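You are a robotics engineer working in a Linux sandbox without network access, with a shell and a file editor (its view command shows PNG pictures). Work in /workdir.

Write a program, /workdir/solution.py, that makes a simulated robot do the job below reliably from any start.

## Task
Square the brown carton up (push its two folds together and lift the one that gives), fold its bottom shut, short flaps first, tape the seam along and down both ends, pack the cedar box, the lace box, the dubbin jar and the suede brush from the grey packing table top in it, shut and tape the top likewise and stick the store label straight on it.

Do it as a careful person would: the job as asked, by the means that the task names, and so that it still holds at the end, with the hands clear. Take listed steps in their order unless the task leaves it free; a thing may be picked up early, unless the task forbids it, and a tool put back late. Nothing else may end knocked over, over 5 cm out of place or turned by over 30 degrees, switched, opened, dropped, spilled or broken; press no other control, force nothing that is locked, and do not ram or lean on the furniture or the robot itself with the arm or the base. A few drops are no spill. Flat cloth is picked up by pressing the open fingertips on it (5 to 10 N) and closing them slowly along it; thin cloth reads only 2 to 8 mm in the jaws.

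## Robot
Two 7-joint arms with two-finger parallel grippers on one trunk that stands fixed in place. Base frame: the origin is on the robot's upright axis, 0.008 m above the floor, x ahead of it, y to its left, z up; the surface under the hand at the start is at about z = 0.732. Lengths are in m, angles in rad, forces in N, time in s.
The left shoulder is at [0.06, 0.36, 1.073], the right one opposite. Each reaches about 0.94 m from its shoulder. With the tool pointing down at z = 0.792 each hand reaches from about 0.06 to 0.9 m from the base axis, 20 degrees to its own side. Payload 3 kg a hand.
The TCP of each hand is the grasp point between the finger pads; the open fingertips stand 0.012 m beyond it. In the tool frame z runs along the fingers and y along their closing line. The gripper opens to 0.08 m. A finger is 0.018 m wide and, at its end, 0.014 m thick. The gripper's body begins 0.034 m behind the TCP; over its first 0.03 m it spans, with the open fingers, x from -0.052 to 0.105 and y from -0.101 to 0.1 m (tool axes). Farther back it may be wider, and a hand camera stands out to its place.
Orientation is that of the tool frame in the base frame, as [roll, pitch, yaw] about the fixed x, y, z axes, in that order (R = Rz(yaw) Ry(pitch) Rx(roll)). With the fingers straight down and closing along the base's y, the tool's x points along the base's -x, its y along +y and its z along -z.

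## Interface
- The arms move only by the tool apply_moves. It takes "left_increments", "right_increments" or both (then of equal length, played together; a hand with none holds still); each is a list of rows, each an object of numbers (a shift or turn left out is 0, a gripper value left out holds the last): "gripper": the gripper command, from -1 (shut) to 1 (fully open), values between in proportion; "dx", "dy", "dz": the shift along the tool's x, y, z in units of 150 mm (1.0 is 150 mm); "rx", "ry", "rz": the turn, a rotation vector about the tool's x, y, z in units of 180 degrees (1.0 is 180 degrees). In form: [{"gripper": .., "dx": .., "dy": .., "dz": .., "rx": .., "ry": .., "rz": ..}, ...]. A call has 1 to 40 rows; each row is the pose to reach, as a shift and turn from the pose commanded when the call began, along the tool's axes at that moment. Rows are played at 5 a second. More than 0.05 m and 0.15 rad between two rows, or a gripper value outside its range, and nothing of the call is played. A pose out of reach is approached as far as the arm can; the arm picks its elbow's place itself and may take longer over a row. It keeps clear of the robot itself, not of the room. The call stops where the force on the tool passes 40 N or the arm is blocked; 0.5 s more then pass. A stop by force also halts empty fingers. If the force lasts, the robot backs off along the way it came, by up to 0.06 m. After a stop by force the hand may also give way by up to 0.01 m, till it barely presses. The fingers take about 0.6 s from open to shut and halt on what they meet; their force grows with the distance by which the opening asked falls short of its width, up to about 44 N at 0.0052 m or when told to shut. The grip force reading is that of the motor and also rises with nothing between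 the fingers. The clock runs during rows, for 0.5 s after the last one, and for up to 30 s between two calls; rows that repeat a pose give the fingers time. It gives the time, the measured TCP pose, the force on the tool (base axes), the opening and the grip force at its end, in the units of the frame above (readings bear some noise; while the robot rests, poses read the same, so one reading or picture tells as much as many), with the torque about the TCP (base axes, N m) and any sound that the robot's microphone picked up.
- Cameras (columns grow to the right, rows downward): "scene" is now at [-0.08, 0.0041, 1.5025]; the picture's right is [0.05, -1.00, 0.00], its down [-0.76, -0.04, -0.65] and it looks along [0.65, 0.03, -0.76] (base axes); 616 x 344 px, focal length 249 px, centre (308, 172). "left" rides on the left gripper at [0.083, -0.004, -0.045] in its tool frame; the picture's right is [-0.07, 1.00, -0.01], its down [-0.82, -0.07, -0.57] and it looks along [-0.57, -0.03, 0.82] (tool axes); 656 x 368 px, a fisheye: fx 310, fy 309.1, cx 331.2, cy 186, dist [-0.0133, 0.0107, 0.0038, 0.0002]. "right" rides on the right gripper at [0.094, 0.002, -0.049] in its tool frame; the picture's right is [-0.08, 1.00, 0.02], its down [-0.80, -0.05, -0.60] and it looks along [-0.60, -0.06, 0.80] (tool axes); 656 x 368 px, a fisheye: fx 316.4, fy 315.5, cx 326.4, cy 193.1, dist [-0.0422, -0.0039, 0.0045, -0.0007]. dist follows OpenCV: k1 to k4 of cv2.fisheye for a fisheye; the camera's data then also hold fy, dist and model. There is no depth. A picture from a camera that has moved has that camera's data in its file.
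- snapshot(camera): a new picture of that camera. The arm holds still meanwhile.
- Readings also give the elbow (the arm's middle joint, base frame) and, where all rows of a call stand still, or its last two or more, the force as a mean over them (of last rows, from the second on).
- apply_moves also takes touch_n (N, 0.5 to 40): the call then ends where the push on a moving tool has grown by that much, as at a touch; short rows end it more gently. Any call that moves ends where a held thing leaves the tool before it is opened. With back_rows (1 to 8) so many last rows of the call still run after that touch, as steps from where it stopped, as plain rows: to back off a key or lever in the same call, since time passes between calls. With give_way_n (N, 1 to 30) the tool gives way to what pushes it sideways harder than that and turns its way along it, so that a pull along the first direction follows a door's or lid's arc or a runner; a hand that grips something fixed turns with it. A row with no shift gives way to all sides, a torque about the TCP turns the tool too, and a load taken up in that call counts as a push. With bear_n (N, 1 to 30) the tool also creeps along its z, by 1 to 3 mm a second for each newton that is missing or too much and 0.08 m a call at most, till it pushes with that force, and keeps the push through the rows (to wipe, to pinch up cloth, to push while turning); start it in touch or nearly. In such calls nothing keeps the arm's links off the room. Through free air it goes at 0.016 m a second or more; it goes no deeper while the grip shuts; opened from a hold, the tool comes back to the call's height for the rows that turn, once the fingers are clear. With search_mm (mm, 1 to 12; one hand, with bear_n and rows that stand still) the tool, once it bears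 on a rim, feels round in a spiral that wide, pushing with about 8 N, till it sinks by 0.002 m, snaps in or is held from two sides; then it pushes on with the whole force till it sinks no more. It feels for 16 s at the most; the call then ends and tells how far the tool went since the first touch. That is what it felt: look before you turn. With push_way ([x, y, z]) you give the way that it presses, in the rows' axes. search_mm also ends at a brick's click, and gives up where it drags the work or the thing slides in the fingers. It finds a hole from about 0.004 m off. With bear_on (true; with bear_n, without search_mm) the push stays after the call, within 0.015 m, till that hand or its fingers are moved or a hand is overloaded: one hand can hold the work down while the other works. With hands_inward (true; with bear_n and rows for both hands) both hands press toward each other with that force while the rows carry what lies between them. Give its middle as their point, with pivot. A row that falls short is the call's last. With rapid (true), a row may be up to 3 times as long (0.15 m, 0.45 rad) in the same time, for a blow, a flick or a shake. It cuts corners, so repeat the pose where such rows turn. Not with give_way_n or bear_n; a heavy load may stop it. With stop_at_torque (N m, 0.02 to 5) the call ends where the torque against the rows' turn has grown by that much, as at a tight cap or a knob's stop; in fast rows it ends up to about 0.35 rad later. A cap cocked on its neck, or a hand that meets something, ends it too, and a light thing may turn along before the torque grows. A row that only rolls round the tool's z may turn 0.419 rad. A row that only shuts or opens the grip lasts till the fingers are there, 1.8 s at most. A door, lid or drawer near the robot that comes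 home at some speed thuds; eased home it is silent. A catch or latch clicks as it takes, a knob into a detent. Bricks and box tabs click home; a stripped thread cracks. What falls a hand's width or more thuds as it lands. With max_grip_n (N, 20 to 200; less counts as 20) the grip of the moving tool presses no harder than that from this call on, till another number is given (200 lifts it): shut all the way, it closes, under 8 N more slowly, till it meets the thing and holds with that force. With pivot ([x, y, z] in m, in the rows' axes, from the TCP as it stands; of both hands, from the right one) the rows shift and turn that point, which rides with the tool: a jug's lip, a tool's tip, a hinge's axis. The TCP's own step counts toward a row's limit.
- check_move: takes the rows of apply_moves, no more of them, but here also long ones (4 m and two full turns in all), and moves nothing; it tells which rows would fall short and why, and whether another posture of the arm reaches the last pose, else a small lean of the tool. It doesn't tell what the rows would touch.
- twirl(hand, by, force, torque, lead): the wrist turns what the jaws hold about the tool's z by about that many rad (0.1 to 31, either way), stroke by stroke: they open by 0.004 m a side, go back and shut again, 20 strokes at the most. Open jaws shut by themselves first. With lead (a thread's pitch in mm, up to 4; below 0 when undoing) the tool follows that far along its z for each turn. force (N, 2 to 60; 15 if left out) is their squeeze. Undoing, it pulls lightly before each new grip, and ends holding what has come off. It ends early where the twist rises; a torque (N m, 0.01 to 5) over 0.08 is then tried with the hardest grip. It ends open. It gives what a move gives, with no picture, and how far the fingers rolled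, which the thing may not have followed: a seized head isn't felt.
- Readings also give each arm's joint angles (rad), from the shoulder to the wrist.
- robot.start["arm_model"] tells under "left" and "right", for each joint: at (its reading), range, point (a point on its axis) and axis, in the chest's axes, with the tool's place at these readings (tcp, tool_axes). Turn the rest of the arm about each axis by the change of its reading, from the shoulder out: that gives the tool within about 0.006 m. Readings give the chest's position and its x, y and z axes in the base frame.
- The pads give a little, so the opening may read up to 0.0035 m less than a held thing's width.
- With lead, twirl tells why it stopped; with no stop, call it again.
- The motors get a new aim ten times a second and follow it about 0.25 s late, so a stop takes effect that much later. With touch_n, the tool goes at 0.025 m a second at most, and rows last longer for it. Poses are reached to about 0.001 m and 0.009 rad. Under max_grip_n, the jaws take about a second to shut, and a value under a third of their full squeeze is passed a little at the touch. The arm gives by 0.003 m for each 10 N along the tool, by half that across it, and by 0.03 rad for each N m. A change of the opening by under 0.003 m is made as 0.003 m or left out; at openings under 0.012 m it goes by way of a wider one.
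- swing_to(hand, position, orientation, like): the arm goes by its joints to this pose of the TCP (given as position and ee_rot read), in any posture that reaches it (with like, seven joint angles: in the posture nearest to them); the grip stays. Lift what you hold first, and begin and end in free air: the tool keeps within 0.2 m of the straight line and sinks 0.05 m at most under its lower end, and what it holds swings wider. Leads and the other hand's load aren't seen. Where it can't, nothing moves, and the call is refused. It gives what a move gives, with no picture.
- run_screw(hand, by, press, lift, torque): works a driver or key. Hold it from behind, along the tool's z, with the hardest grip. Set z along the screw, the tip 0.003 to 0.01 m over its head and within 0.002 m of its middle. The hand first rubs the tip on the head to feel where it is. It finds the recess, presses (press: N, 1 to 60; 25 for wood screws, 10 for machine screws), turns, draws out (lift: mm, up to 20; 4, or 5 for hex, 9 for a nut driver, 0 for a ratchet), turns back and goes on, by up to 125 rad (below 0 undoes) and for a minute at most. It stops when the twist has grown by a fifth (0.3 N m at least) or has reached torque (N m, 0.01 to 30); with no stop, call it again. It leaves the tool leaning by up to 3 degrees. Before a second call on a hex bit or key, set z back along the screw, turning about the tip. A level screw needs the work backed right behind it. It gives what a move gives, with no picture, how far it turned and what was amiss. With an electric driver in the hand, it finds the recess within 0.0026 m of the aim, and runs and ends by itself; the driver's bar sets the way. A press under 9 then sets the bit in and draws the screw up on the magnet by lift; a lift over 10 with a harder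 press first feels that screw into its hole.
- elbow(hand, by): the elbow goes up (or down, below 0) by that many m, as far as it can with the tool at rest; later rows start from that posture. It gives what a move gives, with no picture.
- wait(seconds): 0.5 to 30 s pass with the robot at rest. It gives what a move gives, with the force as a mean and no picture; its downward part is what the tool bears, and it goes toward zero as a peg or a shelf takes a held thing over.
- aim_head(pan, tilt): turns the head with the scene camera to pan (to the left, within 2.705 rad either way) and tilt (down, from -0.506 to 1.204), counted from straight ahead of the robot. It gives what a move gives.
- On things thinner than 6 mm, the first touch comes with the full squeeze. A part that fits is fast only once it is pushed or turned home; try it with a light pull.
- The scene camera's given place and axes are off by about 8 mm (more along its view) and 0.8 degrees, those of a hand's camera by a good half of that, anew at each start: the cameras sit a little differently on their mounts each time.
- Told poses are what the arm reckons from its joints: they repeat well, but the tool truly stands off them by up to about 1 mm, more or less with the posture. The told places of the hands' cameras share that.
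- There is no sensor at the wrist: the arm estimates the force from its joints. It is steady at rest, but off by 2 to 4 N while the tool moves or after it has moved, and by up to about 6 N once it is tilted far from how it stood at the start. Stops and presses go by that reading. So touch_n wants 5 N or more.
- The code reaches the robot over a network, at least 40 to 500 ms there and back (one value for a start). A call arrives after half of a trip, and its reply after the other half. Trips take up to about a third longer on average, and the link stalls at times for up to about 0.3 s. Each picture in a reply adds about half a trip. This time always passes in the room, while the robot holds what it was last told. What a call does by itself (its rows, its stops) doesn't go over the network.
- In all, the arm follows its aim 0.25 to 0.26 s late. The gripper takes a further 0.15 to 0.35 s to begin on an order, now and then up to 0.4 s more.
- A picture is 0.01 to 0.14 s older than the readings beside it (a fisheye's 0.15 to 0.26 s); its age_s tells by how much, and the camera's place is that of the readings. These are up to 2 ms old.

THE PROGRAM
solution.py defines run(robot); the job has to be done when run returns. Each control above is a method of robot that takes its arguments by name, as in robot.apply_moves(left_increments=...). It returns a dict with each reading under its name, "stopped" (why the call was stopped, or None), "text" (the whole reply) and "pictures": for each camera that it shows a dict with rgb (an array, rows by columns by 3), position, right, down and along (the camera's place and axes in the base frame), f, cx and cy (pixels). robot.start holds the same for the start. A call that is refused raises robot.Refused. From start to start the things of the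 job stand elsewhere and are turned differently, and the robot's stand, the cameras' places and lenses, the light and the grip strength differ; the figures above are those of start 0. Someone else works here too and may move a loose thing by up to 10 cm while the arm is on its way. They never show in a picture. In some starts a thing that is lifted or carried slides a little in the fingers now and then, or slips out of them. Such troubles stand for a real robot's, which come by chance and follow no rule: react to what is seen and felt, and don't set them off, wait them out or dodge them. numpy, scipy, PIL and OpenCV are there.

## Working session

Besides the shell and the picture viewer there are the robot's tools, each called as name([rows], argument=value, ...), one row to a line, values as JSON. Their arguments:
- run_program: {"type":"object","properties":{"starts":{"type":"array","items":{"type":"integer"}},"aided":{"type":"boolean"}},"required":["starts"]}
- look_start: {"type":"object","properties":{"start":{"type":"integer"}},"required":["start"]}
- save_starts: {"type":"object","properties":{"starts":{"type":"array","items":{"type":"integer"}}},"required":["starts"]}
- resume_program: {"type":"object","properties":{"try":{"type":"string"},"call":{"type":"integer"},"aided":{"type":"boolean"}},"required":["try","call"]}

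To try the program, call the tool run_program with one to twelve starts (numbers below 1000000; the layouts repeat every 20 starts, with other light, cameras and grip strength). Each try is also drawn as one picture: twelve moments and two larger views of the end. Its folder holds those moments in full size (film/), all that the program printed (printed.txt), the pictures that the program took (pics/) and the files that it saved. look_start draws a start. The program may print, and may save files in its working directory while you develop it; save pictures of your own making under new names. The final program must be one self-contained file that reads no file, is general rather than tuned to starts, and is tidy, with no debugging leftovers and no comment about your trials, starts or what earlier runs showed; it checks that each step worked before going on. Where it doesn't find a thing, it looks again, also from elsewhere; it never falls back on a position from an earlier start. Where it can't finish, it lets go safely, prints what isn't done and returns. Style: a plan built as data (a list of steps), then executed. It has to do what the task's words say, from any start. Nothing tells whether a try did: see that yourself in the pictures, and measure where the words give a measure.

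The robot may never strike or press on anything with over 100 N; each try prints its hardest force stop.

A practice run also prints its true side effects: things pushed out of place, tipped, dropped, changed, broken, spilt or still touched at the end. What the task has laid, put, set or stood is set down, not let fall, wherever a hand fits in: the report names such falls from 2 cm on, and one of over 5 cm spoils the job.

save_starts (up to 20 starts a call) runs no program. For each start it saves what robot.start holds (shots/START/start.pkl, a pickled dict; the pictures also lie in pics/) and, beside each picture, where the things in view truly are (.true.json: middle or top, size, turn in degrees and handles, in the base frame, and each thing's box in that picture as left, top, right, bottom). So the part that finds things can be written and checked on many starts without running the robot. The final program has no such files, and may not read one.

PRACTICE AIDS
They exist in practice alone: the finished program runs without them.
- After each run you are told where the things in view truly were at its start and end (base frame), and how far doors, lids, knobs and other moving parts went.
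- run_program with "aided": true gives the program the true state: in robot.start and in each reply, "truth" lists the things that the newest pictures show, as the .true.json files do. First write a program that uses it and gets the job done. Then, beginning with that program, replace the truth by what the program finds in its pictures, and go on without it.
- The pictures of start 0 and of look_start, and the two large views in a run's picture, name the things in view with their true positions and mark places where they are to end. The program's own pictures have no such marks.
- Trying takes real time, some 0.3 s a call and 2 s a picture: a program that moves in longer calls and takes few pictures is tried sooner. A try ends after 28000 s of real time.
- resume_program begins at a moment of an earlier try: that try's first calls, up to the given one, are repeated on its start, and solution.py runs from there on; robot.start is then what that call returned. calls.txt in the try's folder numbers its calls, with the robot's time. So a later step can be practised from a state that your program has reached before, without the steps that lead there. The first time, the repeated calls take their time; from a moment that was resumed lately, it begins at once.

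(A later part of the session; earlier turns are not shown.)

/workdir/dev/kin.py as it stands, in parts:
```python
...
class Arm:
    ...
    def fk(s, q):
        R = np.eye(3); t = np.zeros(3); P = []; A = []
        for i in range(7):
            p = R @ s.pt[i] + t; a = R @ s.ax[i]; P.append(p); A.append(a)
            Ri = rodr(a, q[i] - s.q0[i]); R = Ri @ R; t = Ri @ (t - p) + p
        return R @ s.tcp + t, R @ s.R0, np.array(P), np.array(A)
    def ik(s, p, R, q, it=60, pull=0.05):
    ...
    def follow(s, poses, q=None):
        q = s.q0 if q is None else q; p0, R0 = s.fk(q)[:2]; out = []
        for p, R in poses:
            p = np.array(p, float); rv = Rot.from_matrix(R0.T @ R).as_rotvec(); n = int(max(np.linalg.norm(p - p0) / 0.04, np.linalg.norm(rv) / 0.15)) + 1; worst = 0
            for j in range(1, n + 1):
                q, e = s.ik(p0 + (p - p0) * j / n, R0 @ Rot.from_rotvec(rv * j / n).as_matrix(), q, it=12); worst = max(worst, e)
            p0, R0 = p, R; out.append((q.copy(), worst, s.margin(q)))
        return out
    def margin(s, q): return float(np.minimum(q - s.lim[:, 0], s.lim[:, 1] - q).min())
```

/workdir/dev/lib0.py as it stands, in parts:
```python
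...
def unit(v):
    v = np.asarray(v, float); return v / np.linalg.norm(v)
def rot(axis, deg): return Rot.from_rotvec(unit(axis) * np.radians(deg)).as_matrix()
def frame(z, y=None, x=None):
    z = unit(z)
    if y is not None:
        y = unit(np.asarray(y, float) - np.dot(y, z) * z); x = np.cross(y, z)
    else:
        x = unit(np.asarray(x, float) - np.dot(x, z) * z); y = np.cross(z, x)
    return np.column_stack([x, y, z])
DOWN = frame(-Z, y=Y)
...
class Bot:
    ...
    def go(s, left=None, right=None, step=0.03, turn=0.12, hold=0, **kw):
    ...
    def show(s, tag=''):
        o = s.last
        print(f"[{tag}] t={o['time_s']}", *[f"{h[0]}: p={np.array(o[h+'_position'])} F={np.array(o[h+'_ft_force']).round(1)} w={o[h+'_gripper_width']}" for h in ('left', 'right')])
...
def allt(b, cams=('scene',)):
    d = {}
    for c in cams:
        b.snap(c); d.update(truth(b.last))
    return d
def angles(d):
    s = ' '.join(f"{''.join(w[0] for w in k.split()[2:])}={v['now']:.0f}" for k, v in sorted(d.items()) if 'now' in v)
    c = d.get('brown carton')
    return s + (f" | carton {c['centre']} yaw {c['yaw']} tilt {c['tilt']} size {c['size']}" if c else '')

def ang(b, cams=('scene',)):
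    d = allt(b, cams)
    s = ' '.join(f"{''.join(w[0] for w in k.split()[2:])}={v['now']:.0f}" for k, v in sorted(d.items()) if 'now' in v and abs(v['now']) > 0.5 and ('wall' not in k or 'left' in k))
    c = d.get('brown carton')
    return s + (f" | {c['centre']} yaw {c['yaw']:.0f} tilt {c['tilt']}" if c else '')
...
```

run_program(starts=[14], aided=true)

```text
start 14: the program ran to its end; ended at 56 s after 19 calls; force stops 0; side effects: none; picture: runs/017_start14/film.png
truly, at the start (base frame, m): brown carton middle [0.674, 0.004, 0.739], turned -76.0 degrees; cedar box middle [0.731, 0.35, 0.755], turned 171.0 degrees; brown carton inside top [0.631, -0.007, 0.815], turned -76.0 degrees; lace box middle [0.765, 0.243, 0.75], turned 123.0 degrees; dubbin jar middle [0.424, 0.099, 0.759], turned -125.0 degrees; suede brush middle [0.583, 0.23, 0.753], turned -171.0 degrees; store label middle [0.383, -0.528, 0.812], turned -118.0 degrees; brown carton back bottom flap middle [0.624, -0.163, 0.748], turned to 0.0 degrees (shut 90.0, open 0.0); red tape gun middle [0.55, -0.37, 0.766], turned -44.0 degrees; brown carton back wall middle [0.71, -0.142, 0.748], turned to 178.0 degrees (shut 90.0, open 0.0); brown carton left bottom flap middle [0.583, 0.017, 0.745], turned to 0.0 degrees (shut 90.0, open 0.0); brown carton left wall middle [0.666, 0.038, 0.745], turned to 2.0 degrees (shut 90.0, open 0.0); brown carton front bottom flap middle [0.588, -0.018, 0.739], turned to 0.0 degrees (shut 90.0, open 0.0); brown carton left top flap middle [0.748, 0.058, 0.745], turned to 0.0 degrees (shut 90.0, open 0.0); brown carton back top flap middle [0.797, -0.12, 0.748], turned to 0.0 degrees (shut 90.0, open 0.0); brown carton front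 top flap middle [0.76, 0.025, 0.739], turned to 0.0 degrees (shut 90.0, open 0.0)
truly, at the end (base frame, m): brown carton middle [0.675, 0.0, 0.739], turned -76.0 degrees; cedar box middle [0.731, 0.35, 0.755], turned 171.0 degrees; brown carton inside top [0.632, -0.011, 0.815], turned -76.0 degrees; lace box middle [0.765, 0.243, 0.75], turned 123.0 degrees; dubbin jar middle [0.424, 0.099, 0.759], turned -125.0 degrees; suede brush middle [0.583, 0.229, 0.753], turned -171.0 degrees; store label middle [0.383, -0.528, 0.812], turned -118.0 degrees; brown carton back bottom flap middle [0.606, -0.091, 0.875], turned to 0.0 degrees (shut 90.0, open 0.0); brown carton right bottom flap middle [0.628, -0.164, 0.806], turned to 0.0 degrees (shut 90.0, open 0.0); brown carton back wall middle [0.692, -0.069, 0.875], turned to 118.2 degrees (shut 90.0, open 0.0); red tape gun middle [0.55, -0.37, 0.766], turned -44.0 degrees; brown carton left bottom flap middle [0.574, 0.053, 0.808], turned to 0.0 degrees (shut 90.0, open 0.0); brown carton right wall middle [0.711, -0.143, 0.806], turned to 61.8 degrees (shut 90.0, open 0.0); brown carton left wall middle [0.656, 0.073, 0.808], turned to 61.8 degrees (shut 90.0, open 0.0); brown carton front bottom flap middle [0.589, -0.022, 0.739], turned to 0.0 degrees (shut 90.0, open 0.0); brown carton left top flap middle [0.739, 0.094, 0.808], turned to 0.0 degrees (shut 90.0, open 0.0)
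truly, parts that move: brown carton back bottom flap turns from 90 (shut) to 0 (open) degrees: 0 at the start, 0 to 0 on the way, 0 at the end; brown carton back wall turns from 90 (shut) to 0 (open) degrees: 178 at the start, 48.1 to 178 on the way, 118.2 at the end; brown carton left bottom flap turns from 90 (shut) to 0 (open) degrees: 0 at the start, 0 to 0 on the way, 0 at the end; brown carton left wall turns from 90 (shut) to 0 (open) degrees: 2 at the start, 2 to 131.9 on the way, 61.8 at the end; brown carton front bottom flap turns from 90 (shut) to 0 (open) degrees: 0 at the start, 0 to 0 on the way, 0 at the end; brown carton left top flap turns from 90 (shut) to 0 (open) degrees: 0 at the start, 0 to 0 on the way, 0 at the end; brown carton back top flap turns from 90 (shut) to 0 (open) degrees: 0 at the start, 0 to 0 on the way, 0 at the end; brown carton front top flap turns from 90 (shut) to 0 (open) degrees: 0 at the start, 0 to 0 on the way, 0 at the end
[-8.1, 18.1, 6.6] lw=10 | [0.675, 0.002, 0.739] yaw -76 tilt 0
[-2.0, 4.8, 3.6] lw=45 | [0.674, 0.002, 0.739] yaw -76 tilt 0
(90, 0, 25, 12, 0.001, 0.008) [-0.4, -0.6, -0.8] [0.0, -0.4, 0.4] lw=92 | [0.678, -0.015, 0.806] yaw -76 tilt 35
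(130, 0, 42, 12, 0, 0.008) [-2.2, -0.3, -0.3] [0.4, -1.7, -0.3] lw=132 | [0.681, -0.025, 0.821] yaw -76 tilt 44
(78, 30, 20, 10, 0, 0.003) [-4.2, 3.8, 8.2] [-0.4, -4.4, 6.7] lw=75 | [0.675, 0.0, 0.742] yaw -76 tilt 2
(62, 25, 15, 10, -0.004, 0.003) [-0.8, -0.4, 0.0] [-1.4, 1.4, 0.3] lw=62 | [0.675, 0.0, 0.739] yaw -76 tilt 0
bbf=0 bw=118 fbf=0 lbf=0 ltf=0 lw=62 rbf=0 rw=62 | carton [0.675, 0.0, 0.739] yaw -76.0 tilt 0 size [0.22, 0.101, 0.004]
```

```bash
cd /workdir/dev; tail -3 ../runs/017_start14/calls.txt; cat > e6.py <<'E'
def run(robot):
    b = Bot(robot); d = allt(b)
    c = d['brown carton']; zt = c['foot_top_z'][0]
    u = rot(Z, c['yaw']) @ X; v = np.cross(Z, u)
    f = d['brown carton back bottom flap']; fc = np.array(f['centre'])
    p = fc - 0.018 * v
    R = frame(v, y=-Z); Rd = frame(-Z, y=-v)
    b.go(right=[(p - 0.08 * v + 0.15 * Z, Rd, 0.04), (p - 0.06 * v + 0.05 * Z, R, 0.04), (p - 0.05 * v, R, 0.04)]); b.show('pre'); print(b.last['right_joint angles'])
    b.go(right=[(p, R, 0.04)], step=0.015); b.go(right=[(p, R, 0.0)], hold=4); b.show('pinch')
    path = []
    for a in range(10, 91, 10):
        s, cs = np.sin(np.radians(a)), np.cos(np.radians(a)); hb = p[2] - zt
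        piv = p + 0.233 * v * (1 - 0.6 * a / 90); piv[2] = zt + 0.015 * s
        path.append((piv - v * (0.233 * cs) + v * hb * s * 0.5 + Z * (0.233 * s + hb * cs), rot(-u, a) @ R, 0.0))
    b.go(right=path[:4], step=0.015); print(ang(b))
    b.go(right=path[4:], step=0.015); print(ang(b))
    q = path[-1][0].copy(); q[2] = zt + 0.233
    b.go(right=[(q, Rd, 0.0)], step=0.004, hold=3); b.show('down'); print(ang(b))
    b.go(right=[(q, Rd, 0.04)], hold=3); b.go(right=[(q + 0.1 * Z, Rd, 0.04)]); b.go(right=[([0.45, -0.3, 1.15], Rd, 0.04)])
    print(angles(allt(b, ('scene', 'left'))))
E
cat lib0.py e6.py > ../solution.py
```

```text
17 52.3 s apply_moves
18 56.3 s apply_moves
19 56.3 s snapshot
```

resume_program(try="017_start14", call=18, aided=true)

```text
start 14: the program ran to its end; ended at 82 s after 15 calls; force stops 0; side effects: none; picture: runs/018_start14/film.png
truly, at the start (base frame, m): brown carton middle [0.674, 0.004, 0.739], turned -76.0 degrees; cedar box middle [0.731, 0.35, 0.755], turned 171.0 degrees; brown carton inside top [0.631, -0.007, 0.815], turned -76.0 degrees; lace box middle [0.765, 0.243, 0.75], turned 123.0 degrees; dubbin jar middle [0.424, 0.099, 0.759], turned -125.0 degrees; suede brush middle [0.583, 0.23, 0.753], turned -171.0 degrees; store label middle [0.383, -0.528, 0.812], turned -118.0 degrees; brown carton back bottom flap middle [0.624, -0.163, 0.748], turned to 0.0 degrees (shut 90.0, open 0.0); red tape gun middle [0.55, -0.37, 0.766], turned -44.0 degrees; brown carton back wall middle [0.71, -0.142, 0.748], turned to 178.0 degrees (shut 90.0, open 0.0); brown carton left bottom flap middle [0.583, 0.017, 0.745], turned to 0.0 degrees (shut 90.0, open 0.0); brown carton left wall middle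 [0.666, 0.038, 0.745], turned to 2.0 degrees (shut 90.0, open 0.0); brown carton front bottom flap middle [0.588, -0.018, 0.739], turned to 0.0 degrees (shut 90.0, open 0.0); brown carton left top flap middle [0.748, 0.058, 0.745], turned to 0.0 degrees (shut 90.0, open 0.0); brown carton back top flap middle [0.797, -0.12, 0.748], turned to 0.0 degrees (shut 90.0, open 0.0); brown carton front top flap middle [0.76, 0.025, 0.739], turned to 0.0 degrees (shut 90.0, open 0.0)
truly, at the end (base frame, m): brown carton middle [0.592, -0.062, 0.863], turned -76.0 degrees; cedar box middle [0.731, 0.35, 0.755], turned 171.0 degrees; lace box middle [0.765, 0.243, 0.75], turned 123.0 degrees; dubbin jar middle [0.424, 0.099, 0.759], turned -125.0 degrees; suede brush middle [0.583, 0.229, 0.753], turned -171.0 degrees; store label middle [0.383, -0.528, 0.812], turned -118.0 degrees; brown carton left bottom flap middle [0.642, 0.049, 0.948], turned to 0.0 degrees (shut 90.0, open 0.0); brown carton front bottom flap middle [0.592, -0.062, 0.952], turned to 0.0 degrees (shut 90.0, open 0.0); brown carton right bottom flap middle [0.696, -0.168, 0.948], turned to 0.0 degrees (shut 90.0, open 0.0); brown carton left wall middle [0.642, 0.049, 0.863], turned to 77.5 degrees (shut 90.0, open 0.0); brown carton left top flap middle [0.642, 0.049, 0.778], turned to 0.0 degrees (shut 90.0, open 0.0); brown carton right wall middle [0.696, -0.168, 0.863], turned to 77.5 degrees (shut 90.0, open 0.0); red tape gun middle [0.55, -0.37, 0.766], turned -44.0 degrees; brown carton back bottom flap middle [0.746, -0.057, 0.952], turned to -0.2 degrees (shut 90.0, open 0.0)
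truly, parts that move: brown carton back bottom flap turns from 90 (shut) to 0 (open) degrees: 0 at the start, -2.5 to 0 on the way, -0.2 at the end; brown carton back wall turns from 90 (shut) to 0 (open) degrees: 178 at the start, 48.1 to 178 on the way, 102.5 at the end; brown carton left bottom flap turns from 90 (shut) to 0 (open) degrees: 0 at the start, 0 to 0 on the way, 0 at the end; brown carton left wall turns from 90 (shut) to 0 (open) degrees: 2 at the start, 2 to 131.9 on the way, 77.5 at the end; brown carton front bottom flap turns from 90 (shut) to 0 (open) degrees: 0 at the start, 0 to 0 on the way, 0 at the end; brown carton left top flap turns from 90 (shut) to 0 (open) degrees: 0 at the start, 0 to 0 on the way, 0 at the end; brown carton back top flap turns from 90 (shut) to 0 (open) degrees: 0 at the start, 0 to 0 on the way, 0 at the end; brown carton front top flap turns from 90 (shut) to 0 (open) degrees: 0 at the start, 0 to 1.4 on the way, 1.4 at the end
[pre] t=63.7 l: p=[0.5    0.3498 1.0002] F=[-1.6 -0.4  1.3] w=0.0 r: p=[ 0.5397 -0.1082  0.875 ] F=[-1.7 -0.2  0.8] w=0.04
[0.211, 0.442, 0.353, 2.588, -2.859, 1.487, 1.389]
[pinch] t=67.0 l: p=[0.5001 0.3498 1.0001] F=[-1.2  0.   1.4] w=0.0 r: p=[ 0.5888 -0.0954  0.8748] F=[-2.2 -0.6  1. ] w=0.0034
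bbf=-1 lw=76 | [0.604, -0.055, 0.818] yaw -76 tilt 39
bbf=-2 ftf=1 lw=78 | [0.595, -0.061, 0.87] yaw -76 tilt 87
[down] t=75.1 l: p=[0.5001 0.3499 1.0002] F=[ 0.7 -0.2 -0.1] w=0.0 r: p=[ 0.7458 -0.0566  0.9702] F=[0.2 1.6 1.6] w=0.0034
ftf=1 lw=78 | [0.592, -0.062, 0.864] yaw -76 tilt 90
bbf=-0 fbf=0 lbf=0 ltf=0 lw=78 rbf=0 rw=78 | carton [0.592, -0.062, 0.863] yaw -76.0 tilt 90 size [0.22, 0.101, 0.004]
```

```bash
cd /workdir/dev
tail -2 ../runs/018_start14/calls.txt; cat > e9.py <<'E'
def cen(d, k): return np.array(d['brown carton' + (' ' + k if k else '')]['centre'])
def run(robot):
    b = Bot(robot); d = allt(b, ('scene', 'left'))
    L, Rr = cen(d, 'left wall'), cen(d, 'right wall'); u = unit(Rr - L); th = d['brown carton left wall']['now']
    def pose(W, inn, a, r=0.05, off=0.0175, t=50):
        n = rot(Z, 90 - th) @ inn * 0 + inn
        s, c = np.sin(np.radians(a)), np.cos(np.radians(a)); H = W + 0.002 * n + 0.047 * Z
        R = frame(n * np.sin(np.radians(t)) - Z * np.cos(np.radians(t)), x=np.cross(u, Z))
        return (H + r * (s * n + c * Z) + off * (-c * n + s * Z), R, 0)
    def mv(aa, **k):
        b.go(left=[pose(L, u, a, **k) for a in aa], right=[pose(Rr, -u, a, **k) for a in aa], step=0.015, hold=2)
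    b.go(left=[pose(L, u, 0, r=0.15, off=0.08)], right=[pose(Rr, -u, 0, r=0.15, off=0.08)])
    mv([0], off=0.04)
    for a in (30, 60, 90, 105):
        mv(range(0, a + 1, 15)); print(a, b.last['left_ft_force'], b.last['right_ft_force'], ang(b))
        mv(range(a, -1, -15)); mv([0], off=0.04); print('   rel', ang(b))
    robot.wait(seconds=10); print('   rel', ang(b))
E
cat lib0.py e9.py > ../solution.py
```

```text
32 81.7 s snapshot
33 81.8 s snapshot
```

resume_program(try="018_start14", call=13, aided=true)

```text
start 14: the program crashed; ended at 61 s after 10 calls; force stops 1, the hardest at 40 N; side effects: kit carton back is still touched; picture: runs/019_start14/film.png
truly, at the start (base frame, m): brown carton middle [0.674, 0.004, 0.739], turned -76.0 degrees; cedar box middle [0.731, 0.35, 0.755], turned 171.0 degrees; brown carton inside top [0.631, -0.007, 0.815], turned -76.0 degrees; lace box middle [0.765, 0.243, 0.75], turned 123.0 degrees; dubbin jar middle [0.424, 0.099, 0.759], turned -125.0 degrees; suede brush middle [0.583, 0.23, 0.753], turned -171.0 degrees; store label middle [0.383, -0.528, 0.812], turned -118.0 degrees; brown carton back bottom flap middle [0.624, -0.163, 0.748], turned to 0.0 degrees (shut 90.0, open 0.0); red tape gun middle [0.55, -0.37, 0.766], turned -44.0 degrees; brown carton back wall middle [0.71, -0.142, 0.748], turned to 178.0 degrees (shut 90.0, open 0.0); brown carton left bottom flap middle [0.583, 0.017, 0.745], turned to 0.0 degrees (shut 90.0, open 0.0); brown carton left wall middle [0.666, 0.038, 0.745], turned to 2.0 degrees (shut 90.0, open 0.0); brown carton front bottom flap middle [0.588, -0.018, 0.739], turned to 0.0 degrees (shut 90.0, open 0.0); brown carton left top flap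 middle [0.748, 0.058, 0.745], turned to 0.0 degrees (shut 90.0, open 0.0); brown carton back top flap middle [0.797, -0.12, 0.748], turned to 0.0 degrees (shut 90.0, open 0.0); brown carton front top flap middle [0.76, 0.025, 0.739], turned to 0.0 degrees (shut 90.0, open 0.0)
truly, at the end (base frame, m): brown carton middle [0.676, 0.0, 0.739], turned -77.0 degrees; cedar box middle [0.731, 0.35, 0.755], turned 171.0 degrees; brown carton inside top [0.633, -0.01, 0.815], turned -77.0 degrees; lace box middle [0.765, 0.243, 0.75], turned 123.0 degrees; dubbin jar middle [0.424, 0.099, 0.759], turned -125.0 degrees; suede brush middle [0.581, 0.23, 0.753], turned -170.0 degrees; store label middle [0.383, -0.528, 0.812], turned -118.0 degrees; brown carton back wall middle [0.673, 0.014, 0.892], turned to 84.6 degrees (shut 90.0, open 0.0); brown carton right wall middle [0.7, -0.102, 0.815], turned to 95.4 degrees (shut 90.0, open 0.0); brown carton back bottom flap middle [0.586, -0.007, 0.892], turned to 0.0 degrees (shut 90.0, open 0.0); brown carton back top flap middle [0.759, 0.034, 0.892], turned to 0.0 degrees (shut 90.0, open 0.0); brown carton left wall middle [0.649, 0.116, 0.815], turned to 95.4 degrees (shut 90.0, open 0.0); brown carton right top flap middle [0.783, -0.082, 0.815], turned to -0.0 degrees (shut 90.0, open 0.0); brown carton right bottom flap middle [0.618, -0.122, 0.815], turned to 0.0 degrees (shut 90.0, open 0.0); brown carton left bottom flap middle [0.566, 0.096, 0.815], turned to 0.0 degrees (shut 90.0, open 0.0); brown carton left top flap middle [0.731, 0.135, 0.815], turned to 0.0 degrees (shut 90.0, open 0.0)
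truly, parts that move: brown carton back bottom flap turns from 90 (shut) to 0 (open) degrees: 0 at the start, 0 to 0 on the way, 0 at the end; brown carton back wall turns from 90 (shut) to 0 (open) degrees: 178 at the start, 48.1 to 178 on the way, 84.6 at the end; brown carton left bottom flap turns from 90 (shut) to 0 (open) degrees: 0 at the start, 0 to 0 on the way, 0 at the end; brown carton left wall turns from 90 (shut) to 0 (open) degrees: 2 at the start, 2 to 131.9 on the way, 95.4 at the end; brown carton front bottom flap turns from 90 (shut) to 0 (open) degrees: 0 at the start, 0 to 0 on the way, 0 at the end; brown carton left top flap turns from 90 (shut) to 0 (open) degrees: 0 at the start, 0 to 0 on the way, 0 at the end; brown carton back top flap turns from 90 (shut) to 0 (open) degrees: 0 at the start, 0 to 0 on the way, 0 at the end; brown carton front top flap turns from 90 (shut) to 0 (open) degrees: 0 at the start, 0 to 0 on the way, -0 at the end
30 [-1.2, -0.4, -1.1] [1.3, -0.5, 3.4] lw=88 | [0.676, 0.0, 0.739] yaw -77 tilt 0
   rel lw=88 | [0.676, 0.0, 0.739] yaw -77 tilt 0
  !! left stopped stopped in row 7 (left hand): the force on the tool passed its limit at 40 N (the readings err [-0.0033  0.0138  0.0095] 0.011 
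  !! right stopped stopped in row 7 (left hand): the force on the tool passed its limit at 40 N (the readings err [ 0.0039 -0.0122  0.0077] 0.007 
Traceback (most recent call last):
  File "solution.py", line 117, in run
    mv(range(0, a + 1, 15)); print(a, b.last['left_ft_force'], b.last['right_ft_force'], ang(b))
    ~~^^^^^^^^^^^^^^^^^^^^^
  File "solution.py", line 113, in mv
    b.go(left=[pose(L, u, a, **k) for a in aa], right=[pose(Rr, -u, a, **k) for a in aa], step=0.015, hold=2)
    ~~~~^^^^^^^^^^^^^^^^^^^^^^^^^^^^^^^^^^^^^^^^^^^^^^^^^^^^^^^^^^^^^^^^^^^^^^^^^^^^^^^^^^^^^^^^^^^^^^^^^^^^^
  File "solution.py", line 63, in go
    if o['stopped'] and 'touch_n' not in kw and s.strict: raise Stop()
                                                          ^^^^^^^^^^^^
<run_path>.Stop
```

resume_program(try="018_start14", call=31, aided=true)

```text
start 14: the program ran to its end; ended at 123 s after 26 calls; force stops 0; side effects: none; picture: runs/020_start14/film.png
truly, at the start (base frame, m): brown carton middle [0.674, 0.004, 0.739], turned -76.0 degrees; cedar box middle [0.731, 0.35, 0.755], turned 171.0 degrees; brown carton inside top [0.631, -0.007, 0.815], turned -76.0 degrees; lace box middle [0.765, 0.243, 0.75], turned 123.0 degrees; dubbin jar middle [0.424, 0.099, 0.759], turned -125.0 degrees; suede brush middle [0.583, 0.23, 0.753], turned -171.0 degrees; store label middle [0.383, -0.528, 0.812], turned -118.0 degrees; brown carton back bottom flap middle [0.624, -0.163, 0.748], turned to 0.0 degrees (shut 90.0, open 0.0); red tape gun middle [0.55, -0.37, 0.766], turned -44.0 degrees; brown carton back wall middle [0.71, -0.142, 0.748], turned to 178.0 degrees (shut 90.0, open 0.0); brown carton left bottom flap middle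 [0.583, 0.017, 0.745], turned to 0.0 degrees (shut 90.0, open 0.0); brown carton left wall middle [0.666, 0.038, 0.745], turned to 2.0 degrees (shut 90.0, open 0.0); brown carton front bottom flap middle [0.588, -0.018, 0.739], turned to 0.0 degrees (shut 90.0, open 0.0); brown carton left top flap middle [0.748, 0.058, 0.745], turned to 0.0 degrees (shut 90.0, open 0.0); brown carton back top flap middle [0.797, -0.12, 0.748], turned to 0.0 degrees (shut 90.0, open 0.0); brown carton front top flap middle [0.76, 0.025, 0.739], turned to 0.0 degrees (shut 90.0, open 0.0)
truly, at the end (base frame, m): brown carton middle [0.594, -0.072, 0.863], turned -77.0 degrees; cedar box middle [0.731, 0.35, 0.755], turned 171.0 degrees; lace box middle [0.765, 0.243, 0.75], turned 123.0 degrees; dubbin jar middle [0.424, 0.099, 0.759], turned -125.0 degrees; suede brush middle [0.583, 0.229, 0.753], turned -171.0 degrees; store label middle [0.383, -0.528, 0.812], turned -118.0 degrees; brown carton left bottom flap middle [0.649, 0.023, 0.934], turned to 51.6 degrees (shut 90.0, open 0.0); brown carton right bottom flap middle [0.689, -0.135, 0.932], turned to 54.3 degrees (shut 90.0, open 0.0); brown carton left wall middle [0.643, 0.052, 0.863], turned to 87.6 degrees (shut 90.0, open 0.0); brown carton right wall middle [0.695, -0.165, 0.863], turned to 87.6 degrees (shut 90.0, open 0.0); brown carton front bottom flap middle [0.594, -0.071, 0.952], turned to 1.1 degrees (shut 90.0, open 0.0); brown carton back bottom flap middle [0.745, -0.042, 0.952], turned to -0.2 degrees (shut 90.0, open 0.0); brown carton left top flap middle [0.643, 0.052, 0.778], turned to -0.0 degrees (shut 90.0, open 0.0); brown carton right top flap middle [0.695, -0.165, 0.778], turned to 0.0 degrees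 (shut 90.0, open 0.0); brown carton back wall middle [0.745, -0.042, 0.863], turned to 92.4 degrees (shut 90.0, open 0.0); brown carton front top flap middle [0.594, -0.071, 0.775], turned to 0.5 degrees (shut 90.0, open 0.0)
truly, parts that move: brown carton back bottom flap turns from 90 (shut) to 0 (open) degrees: 0 at the start, -2.5 to 0 on the way, -0.2 at the end; brown carton back wall turns from 90 (shut) to 0 (open) degrees: 178 at the start, 89.3 to 178 on the way, 92.4 at the end; brown carton left bottom flap turns from 90 (shut) to 0 (open) degrees: 0 at the start, 0 to 97 on the way, 51.6 at the end; brown carton left wall turns from 90 (shut) to 0 (open) degrees: 2 at the start, 2 to 90.7 on the way, 87.6 at the end; brown carton front bottom flap turns from 90 (shut) to 0 (open) degrees: 0 at the start, 0 to 2.6 on the way, 1.1 at the end; brown carton left top flap turns from 90 (shut) to 0 (open) degrees: 0 at the start, 0 to 0 on the way, -0 at the end; brown carton back top flap turns from 90 (shut) to 0 (open) degrees: 0 at the start, 0 to 1.6 on the way, 1.6 at the end; brown carton front top flap turns from 90 (shut) to 0 (open) degrees: 0 at the start, 0 to 1.7 on the way, 0.5 at the end
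30 [-2.8, 4.9, -1.0] [2.8, -4.1, 1.4] ftf=1 lbf=33 lw=90 rbf=30 | [0.595, -0.076, 0.872] yaw -77 tilt 90
   rel ftf=1 lbf=13 lw=90 rbf=12 | [0.594, -0.077, 0.863] yaw -77 tilt 90
60 [-1.4, 5.8, 1.2] [1.7, -6.5, 3.2] ftf=1 lbf=58 lw=91 rbf=58 | [0.596, -0.079, 0.863] yaw -77 tilt 90
   rel ftf=2 lbf=28 lw=91 rbf=28 | [0.595, -0.079, 0.863] yaw -77 tilt 90
90 [-3.2, 3.0, 1.5] [0.8, -4.7, 7.6] fbf=2 ftf=1 lbf=91 lw=89 rbf=91 | [0.593, -0.073, 0.863] yaw -77 tilt 90
   rel fbf=2 ftf=1 lbf=46 lw=88 rbf=46 | [0.592, -0.072, 0.863] yaw -77 tilt 90
105 [-3.6, 5.2, 18.6] [2.8, -5.6, 8.6] btf=2 fbf=3 lbf=97 lw=88 rbf=104 | [0.595, -0.072, 0.863] yaw -77 tilt 90
   rel fbf=1 lbf=52 lw=88 rbf=54 | [0.594, -0.072, 0.863] yaw -77 tilt 90
   rel fbf=1 lbf=52 lw=88 rbf=54 | [0.594, -0.072, 0.863] yaw -77 tilt 90
```

```bash
cd /workdir/dev
cat > e10.py <<'E'
def cen(d, k): return np.array(d['brown carton' + (' ' + k if k else '')]['centre'])
def run(robot):
    b = Bot(robot); d = allt(b, ('scene', 'left'))
    L, Rr = cen(d, 'left wall'), cen(d, 'right wall'); u = unit(Rr - L); v = np.cross(Z, u)
    def pose(W, n, a, r=0.042, off=0.0175, t=42):
        s, c = np.sin(np.radians(a)), np.cos(np.radians(a)); H = W + 0.002 * n + 0.047 * Z - 0.008 * v
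        R = frame(n * np.sin(np.radians(t)) - Z * np.cos(np.radians(t)), x=-v)
        return (H + r * (s * n + c * Z) + off * (-c * n + s * Z), R, 0)
    def mv(aa, **k):
        b.go(left=[pose(L, u, a, **k) for a in aa], right=[pose(Rr, -u, a, **k) for a in aa], step=0.012, hold=2)
    mv([0], off=0.03)
    for a in (90, 90, 110, 120, 130, 140):
        mv(list(range(20, a, 15)) + [a]); print(a, b.last['left_ft_force'], b.last['right_ft_force'], ang(b))
        if max(np.linalg.norm(b.last[h + '_ft_force']) for h in ('left', 'right')) > 22: break
        mv(range(a, 29, -15)); print('   rel', ang(b))
    mv(range(a, -1, -15)); mv([0], off=0.04); print('   rel', ang(b))
    b.go(left=[pose(L, u, 0, r=0.15, off=0.08)], right=[pose(Rr, -u, 0, r=0.15, off=0.08)])
E
cat lib0.py e10.py > ../solution.py; tail -4 ../runs/020_start14/calls.txt
```

```text
54 112.0 s apply_moves
55 112.1 s snapshot
56 122.7 s wait
57 122.7 s snapshot
```

resume_program(try="020_start14", call=54, aided=true)

```text
start 14: the program ran to its end; ended at 141 s after 25 calls; force stops 0; side effects: none; picture: runs/021_start14/film.png
truly, at the start (base frame, m): brown carton middle [0.674, 0.004, 0.739], turned -76.0 degrees; cedar box middle [0.731, 0.35, 0.755], turned 171.0 degrees; brown carton inside top [0.631, -0.007, 0.815], turned -76.0 degrees; lace box middle [0.765, 0.243, 0.75], turned 123.0 degrees; dubbin jar middle [0.424, 0.099, 0.759], turned -125.0 degrees; suede brush middle [0.583, 0.23, 0.753], turned -171.0 degrees; store label middle [0.383, -0.528, 0.812], turned -118.0 degrees; brown carton back bottom flap middle [0.624, -0.163, 0.748], turned to 0.0 degrees (shut 90.0, open 0.0); red tape gun middle [0.55, -0.37, 0.766], turned -44.0 degrees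; brown carton back wall middle [0.71, -0.142, 0.748], turned to 178.0 degrees (shut 90.0, open 0.0); brown carton left bottom flap middle [0.583, 0.017, 0.745], turned to 0.0 degrees (shut 90.0, open 0.0); brown carton left wall middle [0.666, 0.038, 0.745], turned to 2.0 degrees (shut 90.0, open 0.0); brown carton front bottom flap middle [0.588, -0.018, 0.739], turned to 0.0 degrees (shut 90.0, open 0.0); brown carton left top flap middle [0.748, 0.058, 0.745], turned to 0.0 degrees (shut 90.0, open 0.0); brown carton back top flap middle [0.797, -0.12, 0.748], turned to 0.0 degrees (shut 90.0, open 0.0); brown carton front top flap middle [0.76, 0.025, 0.739], turned to 0.0 degrees (shut 90.0, open 0.0)
truly, at the end (base frame, m): brown carton middle [0.593, -0.074, 0.863], turned -75.0 degrees; cedar box middle [0.731, 0.35, 0.755], turned 171.0 degrees; brown carton inside top [0.667, -0.055, 0.908], turned -75.0 degrees; lace box middle [0.765, 0.243, 0.75], turned 123.0 degrees; dubbin jar middle [0.424, 0.099, 0.759], turned -125.0 degrees; suede brush middle [0.583, 0.229, 0.753], turned -171.0 degrees; store label middle [0.383, -0.528, 0.812], turned -118.0 degrees; brown carton right bottom flap middle [0.689, -0.132, 0.926], turned to 66.0 degrees (shut 90.0, open 0.0); brown carton left bottom flap middle [0.647, 0.016, 0.925], turned to 67.5 degrees (shut 90.0, open 0.0); brown carton left wall middle [0.64, 0.051, 0.863], turned to 87.7 degrees (shut 90.0, open 0.0); brown carton right wall middle [0.697, -0.166, 0.863], turned to 87.7 degrees (shut 90.0, open 0.0); brown carton front bottom flap middle [0.594, -0.074, 0.952], turned to 1.0 degrees (shut 90.0, open 0.0); brown carton back bottom flap middle [0.743, -0.041, 0.952], turned to -0.2 degrees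 (shut 90.0, open 0.0); brown carton back wall middle [0.743, -0.041, 0.863], turned to 92.3 degrees (shut 90.0, open 0.0); brown carton left top flap middle [0.64, 0.051, 0.778], turned to -0.0 degrees (shut 90.0, open 0.0); brown carton right top flap middle [0.697, -0.166, 0.778], turned to 0.0 degrees (shut 90.0, open 0.0)
truly, parts that move: brown carton back bottom flap turns from 90 (shut) to 0 (open) degrees: 0 at the start, -0.2 to 0 on the way, -0.2 at the end; brown carton back wall turns from 90 (shut) to 0 (open) degrees: 178 at the start, 89.3 to 178 on the way, 92.3 at the end; brown carton left bottom flap turns from 90 (shut) to 0 (open) degrees: 0 at the start, 0 to 119.8 on the way, 67.5 at the end; brown carton left wall turns from 90 (shut) to 0 (open) degrees: 2 at the start, 2 to 90.7 on the way, 87.7 at the end; brown carton front bottom flap turns from 90 (shut) to 0 (open) degrees: 0 at the start, 0 to 2.6 on the way, 1 at the end; brown carton left top flap turns from 90 (shut) to 0 (open) degrees: 0 at the start, 0 to 0 on the way, -0 at the end; brown carton back top flap turns from 90 (shut) to 0 (open) degrees: 0 at the start, 0 to 0 on the way, 0 at the end; brown carton front top flap turns from 90 (shut) to 0 (open) degrees: 0 at the start, 0 to 0 on the way, 0 at the end
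90 [-1.6, 2.0, 2.6] [-0.1, -2.5, 5.5] fbf=1 lbf=92 lw=88 rbf=91 | [0.595, -0.074, 0.863] yaw -76 tilt 90
   rel fbf=1 lbf=52 lw=88 rbf=54 | [0.594, -0.074, 0.863] yaw -76 tilt 90
90 [-1.6, 3.3, 4.8] [1.6, -2.9, 4.7] fbf=1 lbf=92 lw=88 rbf=91 | [0.595, -0.076, 0.863] yaw -76 tilt 90
   rel fbf=1 lbf=52 lw=88 rbf=54 | [0.594, -0.076, 0.863] yaw -76 tilt 90
110 [-1.4, 0.8, 4.7] [0.7, -1.2, 5.6] fbf=1 lbf=110 lw=88 rbf=108 | [0.595, -0.076, 0.863] yaw -76 tilt 90
   rel fbf=1 lbf=58 lw=88 rbf=58 | [0.594, -0.076, 0.863] yaw -76 tilt 90
120 [0.2, -0.6, 4.7] [-1.2, -2.8, 13.0] fbf=1 lbf=119 lw=88 rbf=113 | [0.595, -0.075, 0.863] yaw -75 tilt 90
   rel fbf=1 lbf=64 lw=88 rbf=62 | [0.594, -0.076, 0.863] yaw -75 tilt 90
130 [-0.6, -0.3, 18.4] [-0.4, 0.1, 23.4] fbf=1 lbf=120 lw=88 rbf=117 | [0.595, -0.075, 0.863] yaw -75 tilt 90
   rel fbf=1 lbf=68 lw=88 rbf=66 | [0.593, -0.074, 0.863] yaw -75 tilt 90
```

```bash
cd /workdir/dev
cat > col.py <<'E'
"""offline clearance checks: hands / arms / gun as point clouds"""
import numpy as np
from scipy.spatial import cKDTree
from lib0 import *
def boxpts(lo, hi, d=0.006):
    g = [np.linspace(a, b, max(2, int(np.ceil((b - a) / d)) + 1)) for a, b in zip(lo, hi)]
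    P = np.stack(np.meshgrid(*g, indexing='ij'), -1); m = np.ones(P.shape[:3], bool); m[1:-1, 1:-1, 1:-1] = False
    return P[m]
def cyl(c, r, z0, z1, d=0.008):
    a = np.linspace(0, 2 * np.pi, int(2 * np.pi * r / d) + 3); out = [np.c_[c[0] + r * np.cos(a), c[1] + r * np.sin(a), 0 * a + z] for z in np.linspace(z0, z1, int(abs(z1 - z0) / d) + 2)]
    for q in np.arange(d, r, d): out += [np.c_[c[0] + q * np.cos(a), c[1] + q * np.sin(a), 0 * a + z] for z in (z0, z1)]
    return np.vstack(out)
_H = {}
def hand(h, w):
    k = (h, round(w, 3))
    if k not in _H:
        m = 0.001; cx = 92 if h == 'left' else 103; a = w / 2 / m; B = lambda lo, hi: boxpts(np.array(lo) * m, np.array(hi) * m)
        tip = B([-9, a, -12], [9, a + 14, 11]); base = np.vstack([B([-10, a, -22], [10, a + 20, -12]), B([-10.5, a, -36], [10.5, a + 26, -22])])
        F = np.array([1, -1, 1]); t = np.linspace(0, 1, 8)[:, None]
        _H[k] = dict(tip=np.vstack([tip, tip * F]), finger=np.vstack([base, base * F]),
            palm=np.vstack([B([-21, -102, -60], [21, 102, -35]), B([-30, -102, -105], [30, 102, -60])]), box=B([-52, -15, -90], [-28, 15, -45]),
            cam=np.vstack([B([cx - 14, -17, -84], [cx + 16, 15, -52])] + [B([x - 6, -8, z - 7], [x + 6, 8, z + 7]) for x, z in (np.array([30, -100]) * (1 - t) + t * [cx - 12, -80])]),
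            wrist=cyl((0, 0), 0.046, -0.105, -0.26))
    return _H[k]
def gun():
    m = 0.001; B = lambda lo, hi: boxpts(np.array(lo) * m, np.array(hi) * m)
    return dict(roll=cyl((0.035, 0.0075), 0.055, -0.029, 0.029), roller=cyl((0.141, -0.05), 0.0125, -0.029, 0.029, 0.004), handle=B([-153, -28, -15], [-20, -6, 15]), nose=B([60, -50, -29], [135, -22, 29]))
def place(parts, p, R, pre=''): return {pre + k: P @ R.T + p for k, P in parts.items()}
def sdbox(P, c, R, half):
    q = np.abs((P - c) @ R) - half
    return np.linalg.norm(np.maximum(q, 0), axis=1) + np.minimum(q.max(1), 0)
def panels(top, e, short=(0, 0), long=(0, 0)):
    """top: centre of the plane of the long flaps' hinges; short = (+e, -e) flap angles, long = (+s, -s)"""
    s = np.cross(Z, e); out = {}; Rc = np.column_stack([e, s, Z])
    for nm, n, D, W, a, dz in (('S+', e, 0.11, 0.142, short[0], -0.0035), ('S-', -e, 0.11, 0.142, short[1], -0.0035), ('L+', s, 0.075, 0.22, long[0], 0), ('L-', -s, 0.075, 0.22, long[1], 0)):
        t = np.cross(Z, n); d = Z * np.cos(np.radians(a)) - n * np.sin(np.radians(a)); o = np.cross(t, d); H = top + D * n + dz * Z
        out[nm] = (H + 0.038 * d + 0.00175 * o, np.column_stack([o, t, d]), np.array([0.00175, W / 2, 0.038]))
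        out['w' + nm] = (top + (D + 0.00175) * n - 0.0505 * Z, np.column_stack([n, t, Z]), np.array([0.00175, W / 2 + 0.004, 0.0505 + dz]))
    return out
def clear(parts, boxes, skip=()):
    r = [(float(sdbox(P, *b).min()), k, n) for k, P in parts.items() if k not in skip for n, b in boxes.items()]
    return min(r)
def apart(A, B):
    return min((float(cKDTree(Q).query(P)[0].min()), a, b) for a, P in A.items() for b, Q in B.items())
def armpts(arm, q):
    p, R, P, A = arm.fk(q); out = []
    def foot(i, j):
        M = np.array([A[i], -A[j]]).T; t = np.linalg.lstsq(M, P[j] - P[i], rcond=None)[0]; return P[i] + t[0] * A[i]
    sh, el, wr, w7 = foot(0, 1), foot(3, 2), foot(4, 5), foot(6, 5)
    for a, b in ((sh - 0.33 * Z, sh), (sh, el), (el, wr), (wr, w7)): out += [a + (b - a) * t for t in np.linspace(0, 1, 12)]
    return np.array(out)     # radius ~0.065
E
cat > k1.py <<'E'
from kin import *; from col import *
import sys
def lean(d, deg, x): return frame(d * np.sin(np.radians(deg)) - Z * np.cos(np.radians(deg)), x=x)
def gunpose(roller, e, p):
    s = np.cross(Z, e); G = rot(s, p) @ np.column_stack([e, Z, -s]); o = roller - G @ [0.141, -0.05, 0]
    return o, G, o + G @ [-0.048, -0.017, 0.004], G @ DOWN
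L, Rr = Arm('left'), Arm('right')
def test(c, psi, h, verbose=False):
    e = rot(Z, psi) @ X; s = np.cross(Z, e); top = np.array([*c, 0.738 + h])
    lp = [(top - 0.15 * e + 0.1 * Z, lean(e, 42, s)), (top - 0.07 * e, lean(e, 42, s)), (top + 0.04 * s + 0.01 * Z, lean(e, 0, s)), (top + 0.1 * s + 0.08 * Z, lean(-s, 20, s)), (top - 0.05 * e + 0.01 * Z, lean(e, 40, e)), (top + 0.055 * s + 0.01 * Z, lean(-s, 35, s))]
    rp = [(top + 0.15 * e + 0.1 * Z, lean(-e, 42, -s)), (top + 0.07 * e, lean(-e, 42, -s)), (top - 0.1 * s + 0.08 * Z, lean(s, 45, -s)), (top - 0.03 * s + 0.01 * Z, lean(s, 45, -s))]
    gp = [gunpose(top + 0.125 * e + z * Z, e, 88) for z in (0.05, -0.055)] + [gunpose(top + 0.015 * Z, e, 80), gunpose(top - 0.11 * e + 0.015 * Z, e, 40), gunpose(top - 0.125 * e - 0.055 * Z, e, 35), gunpose(top - 0.125 * e - 0.055 * Z, e, 65)]
    a = L.follow(lp); b = Rr.follow(rp); g = Rr.follow([(np.array([0.45, -0.35, 0.95]), DOWN)] + [x[2:] for x in gp])[1:]
    res = [min((m if er < 0.003 else -er) for q, er, m in w) for w in (a, b, g)]; cl = []
    for i, k in ((2, 4), (3, 5), (4, 5), (5, 5)):
        A = place(hand('left', 0.02), *lp[k]); B = {**place(hand('right', 0.022), *gp[i][2:]), **place(gun(), *gp[i][:2], 'g')}
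        la, ra = armpts(L, a[k][0]), armpts(Rr, g[i][0]); PA, PB = np.vstack(list(A.values())), np.vstack(list(B.values()))
        cl.append(min(cKDTree(la).query(PB)[0].min() - 0.065, cKDTree(la).query(ra)[0].min() - 0.13, cKDTree(ra).query(PA)[0].min() - 0.065))
    if verbose:
        for w in (a, b, g):
            for q, er, m in w: print(q.round(2), round(er, 3), round(m, 2))
    return np.round(res, 2), np.round(cl, 2)
if __name__ == '__main__':
    for c in ((0.5, 0), (0.6, 0), (0.7, -0.05)):
        for psi in (0, -25, -50, -76):
            print(c, psi, *test(c, psi, 0.177), '|', *test(c, psi, 0.103))
E
time python3 k1.py
```

```text
(0.5, 0) 0 [ 0.37 -0.68  0.  ] [0.03 0.06 0.1  0.08] | [ 0.41 -0.03  0.05] [0.03 0.12 0.15 0.12]
(0.5, 0) -25 [ 0.07  0.41 -0.11] [0.03 0.04 0.1  0.03] | [-0.04  0.47 -0.1 ] [0.03 0.02 0.08 0.  ]
(0.5, 0) -50 [-0.51 -0.07 -0.32] [0.03 0.06 0.1  0.07] | [-0.05 -0.06 -0.31] [0.03 0.06 0.1  0.06]
(0.5, 0) -76 [ 0.15  0.25 -0.12] [ 0.03 -0.05  0.01 -0.01] | [ 0.13  0.39 -0.49] [ 0.03 -0.03  0.04 -0.  ]
(0.6, 0) 0 [ 0.57 -0.14  0.24] [0.03 0.11 0.13 0.11] | [ 0.61 -0.12  0.3 ] [0.03 0.11 0.14 0.11]
(0.6, 0) -25 [ 0.46 -0.71 -0.02] [0.03 0.09 0.11 0.1 ] | [ 0.52 -0.04  0.  ] [0.03 0.08 0.11 0.09]
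(0.6, 0) -50 [-0.07  0.51 -0.23] [0.03 0.05 0.06 0.06] | [-0.33  0.24 -0.2 ] [0.03 0.05 0.08 0.06]
(0.6, 0) -76 [-0.01  0.29 -0.38] [ 0.03 -0.06 -0.02 -0.06] | [-0.04  0.45 -0.32] [ 0.03 -0.04  0.01 -0.04]
(0.7, -0.05) 0 [ 0.8  -0.21  0.45] [0.03 0.11 0.13 0.11] | [ 0.65 -0.2   0.36] [0.03 0.11 0.13 0.11]
(0.7, -0.05) -25 [ 0.64 -0.74  0.24] [0.03 0.08 0.11 0.09] | [ 0.57 -0.7   0.28] [0.03 0.08 0.11 0.09]
(0.7, -0.05) -50 [-0.62 -0.04 -0.14] [-0.01 -0.05 -0.05 -0.02] | [-0.03 -0.65 -0.11] [ 0.03 -0.06  0.02 -0.02]
(0.7, -0.05) -76 [-0.1   0.31 -0.33] [ 0.03 -0.06 -0.04 -0.06] | [-0.59  0.03 -0.16] [ 0.   -0.06 -0.01 -0.06]
real	0m8.156s
user	0m8.202s
sys	0m0.067s
```

```bash
cd /workdir/dev; cat >> kin.py <<'E'
    def sols(s, p, R, n=14, seed=0):
        rs = np.random.RandomState(seed); out = []
        for i in range(n):
            q = s.q0.copy(); q[0] = np.arctan2(p[1] - s.pt[0][1], p[0] - s.pt[0][0]) + rs.uniform(-.6, .6); q[2] = rs.uniform(-.8, .8); q[4] = rs.uniform(-2.6, 2.6); q[5] = rs.uniform(0.3, 2.5); q[6] = rs.uniform(-2.5, 2.5)
            q, e = s.ik(np.array(p), R, np.clip(q, s.lim[:, 0], s.lim[:, 1]), it=70)
            if e < 0.002: out.append((s.margin(q), q))
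        return sorted(out, key=lambda x: -x[0])
E
cat > k2.py <<'E'
from k1 import *
print(L.lim.T, L.q0)
for c, psi in (((0.55, 0), 0), ((0.55, 0), -30), ((0.6, 0), -76)):
  for flip in (0, 180):
    e = rot(Z, psi) @ X; top = np.array([*c, 0.738 + 0.177])
    gp = [gunpose(top + 0.125 * e + z * Z, e, 88) for z in (0.05, -0.055)] + [gunpose(top + 0.015 * Z, e, 80), gunpose(top - 0.11 * e + 0.015 * Z, e, 40), gunpose(top - 0.125 * e - 0.055 * Z, e, 35), gunpose(top - 0.125 * e - 0.055 * Z, e, 65)]
    ps = [(x[2], x[3] @ rot(Z, flip)) for x in gp]; best = []
    for m, q in Rr.sols(*ps[0])[:5]:
        w = Rr.follow(ps, q); best.append((min((m if er < 0.003 else -er) for q, er, m in w), w[0][0].round(2), w[-2][0].round(2)))
    print(c, psi, flip, max(best, key=lambda x: x[0]) if best else None)
E
python3 k2.py
```

```text
[[-2.8623 -1.7279 -2.8623  0.1047 -2.8623 -0.576  -3.6477]
 [ 2.8623  1.7279  2.8623  3.0369  2.8623  3.1241  2.0769]] [ 0.0309 -0.223   0.0112  2.5979  0.0031  0.7669  0.04  ]
(0.55, 0) 0 0 (0.11266412890607924, array([ 0.32,  0.45, -0.07,  1.65,  1.73,  1.37,  1.  ]), array([ 0.53, -0.19,  0.11,  2.92,  2.18,  1.35, -0.62]))
(0.55, 0) 0 180 (0.03742780994666983, array([-0.12,  0.49,  0.47,  1.64,  1.54,  1.2 , -2.15]), array([-0.35, -0.37,  1.05,  2.95,  2.3 ,  1.57, -3.61]))
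(0.55, 0) -30 0 (np.float64(-0.10891983781867973), array([0.17, 0.13, 0.11, 2.07, 2.11, 0.94, 0.73]), array([ 0.47,  0.04,  0.61,  2.64,  2.86,  1.11, -1.  ]))
(0.55, 0) -30 180 (np.float64(-0.13304500794863028), array([ 0.4 ,  0.13, -0.13,  2.07,  2.12,  0.96, -2.4 ]), array([-0.51, -0.45,  1.67,  2.64,  2.86,  1.05, -3.65]))
(0.6, 0) -76 0 None
(0.6, 0) -76 180 None
```

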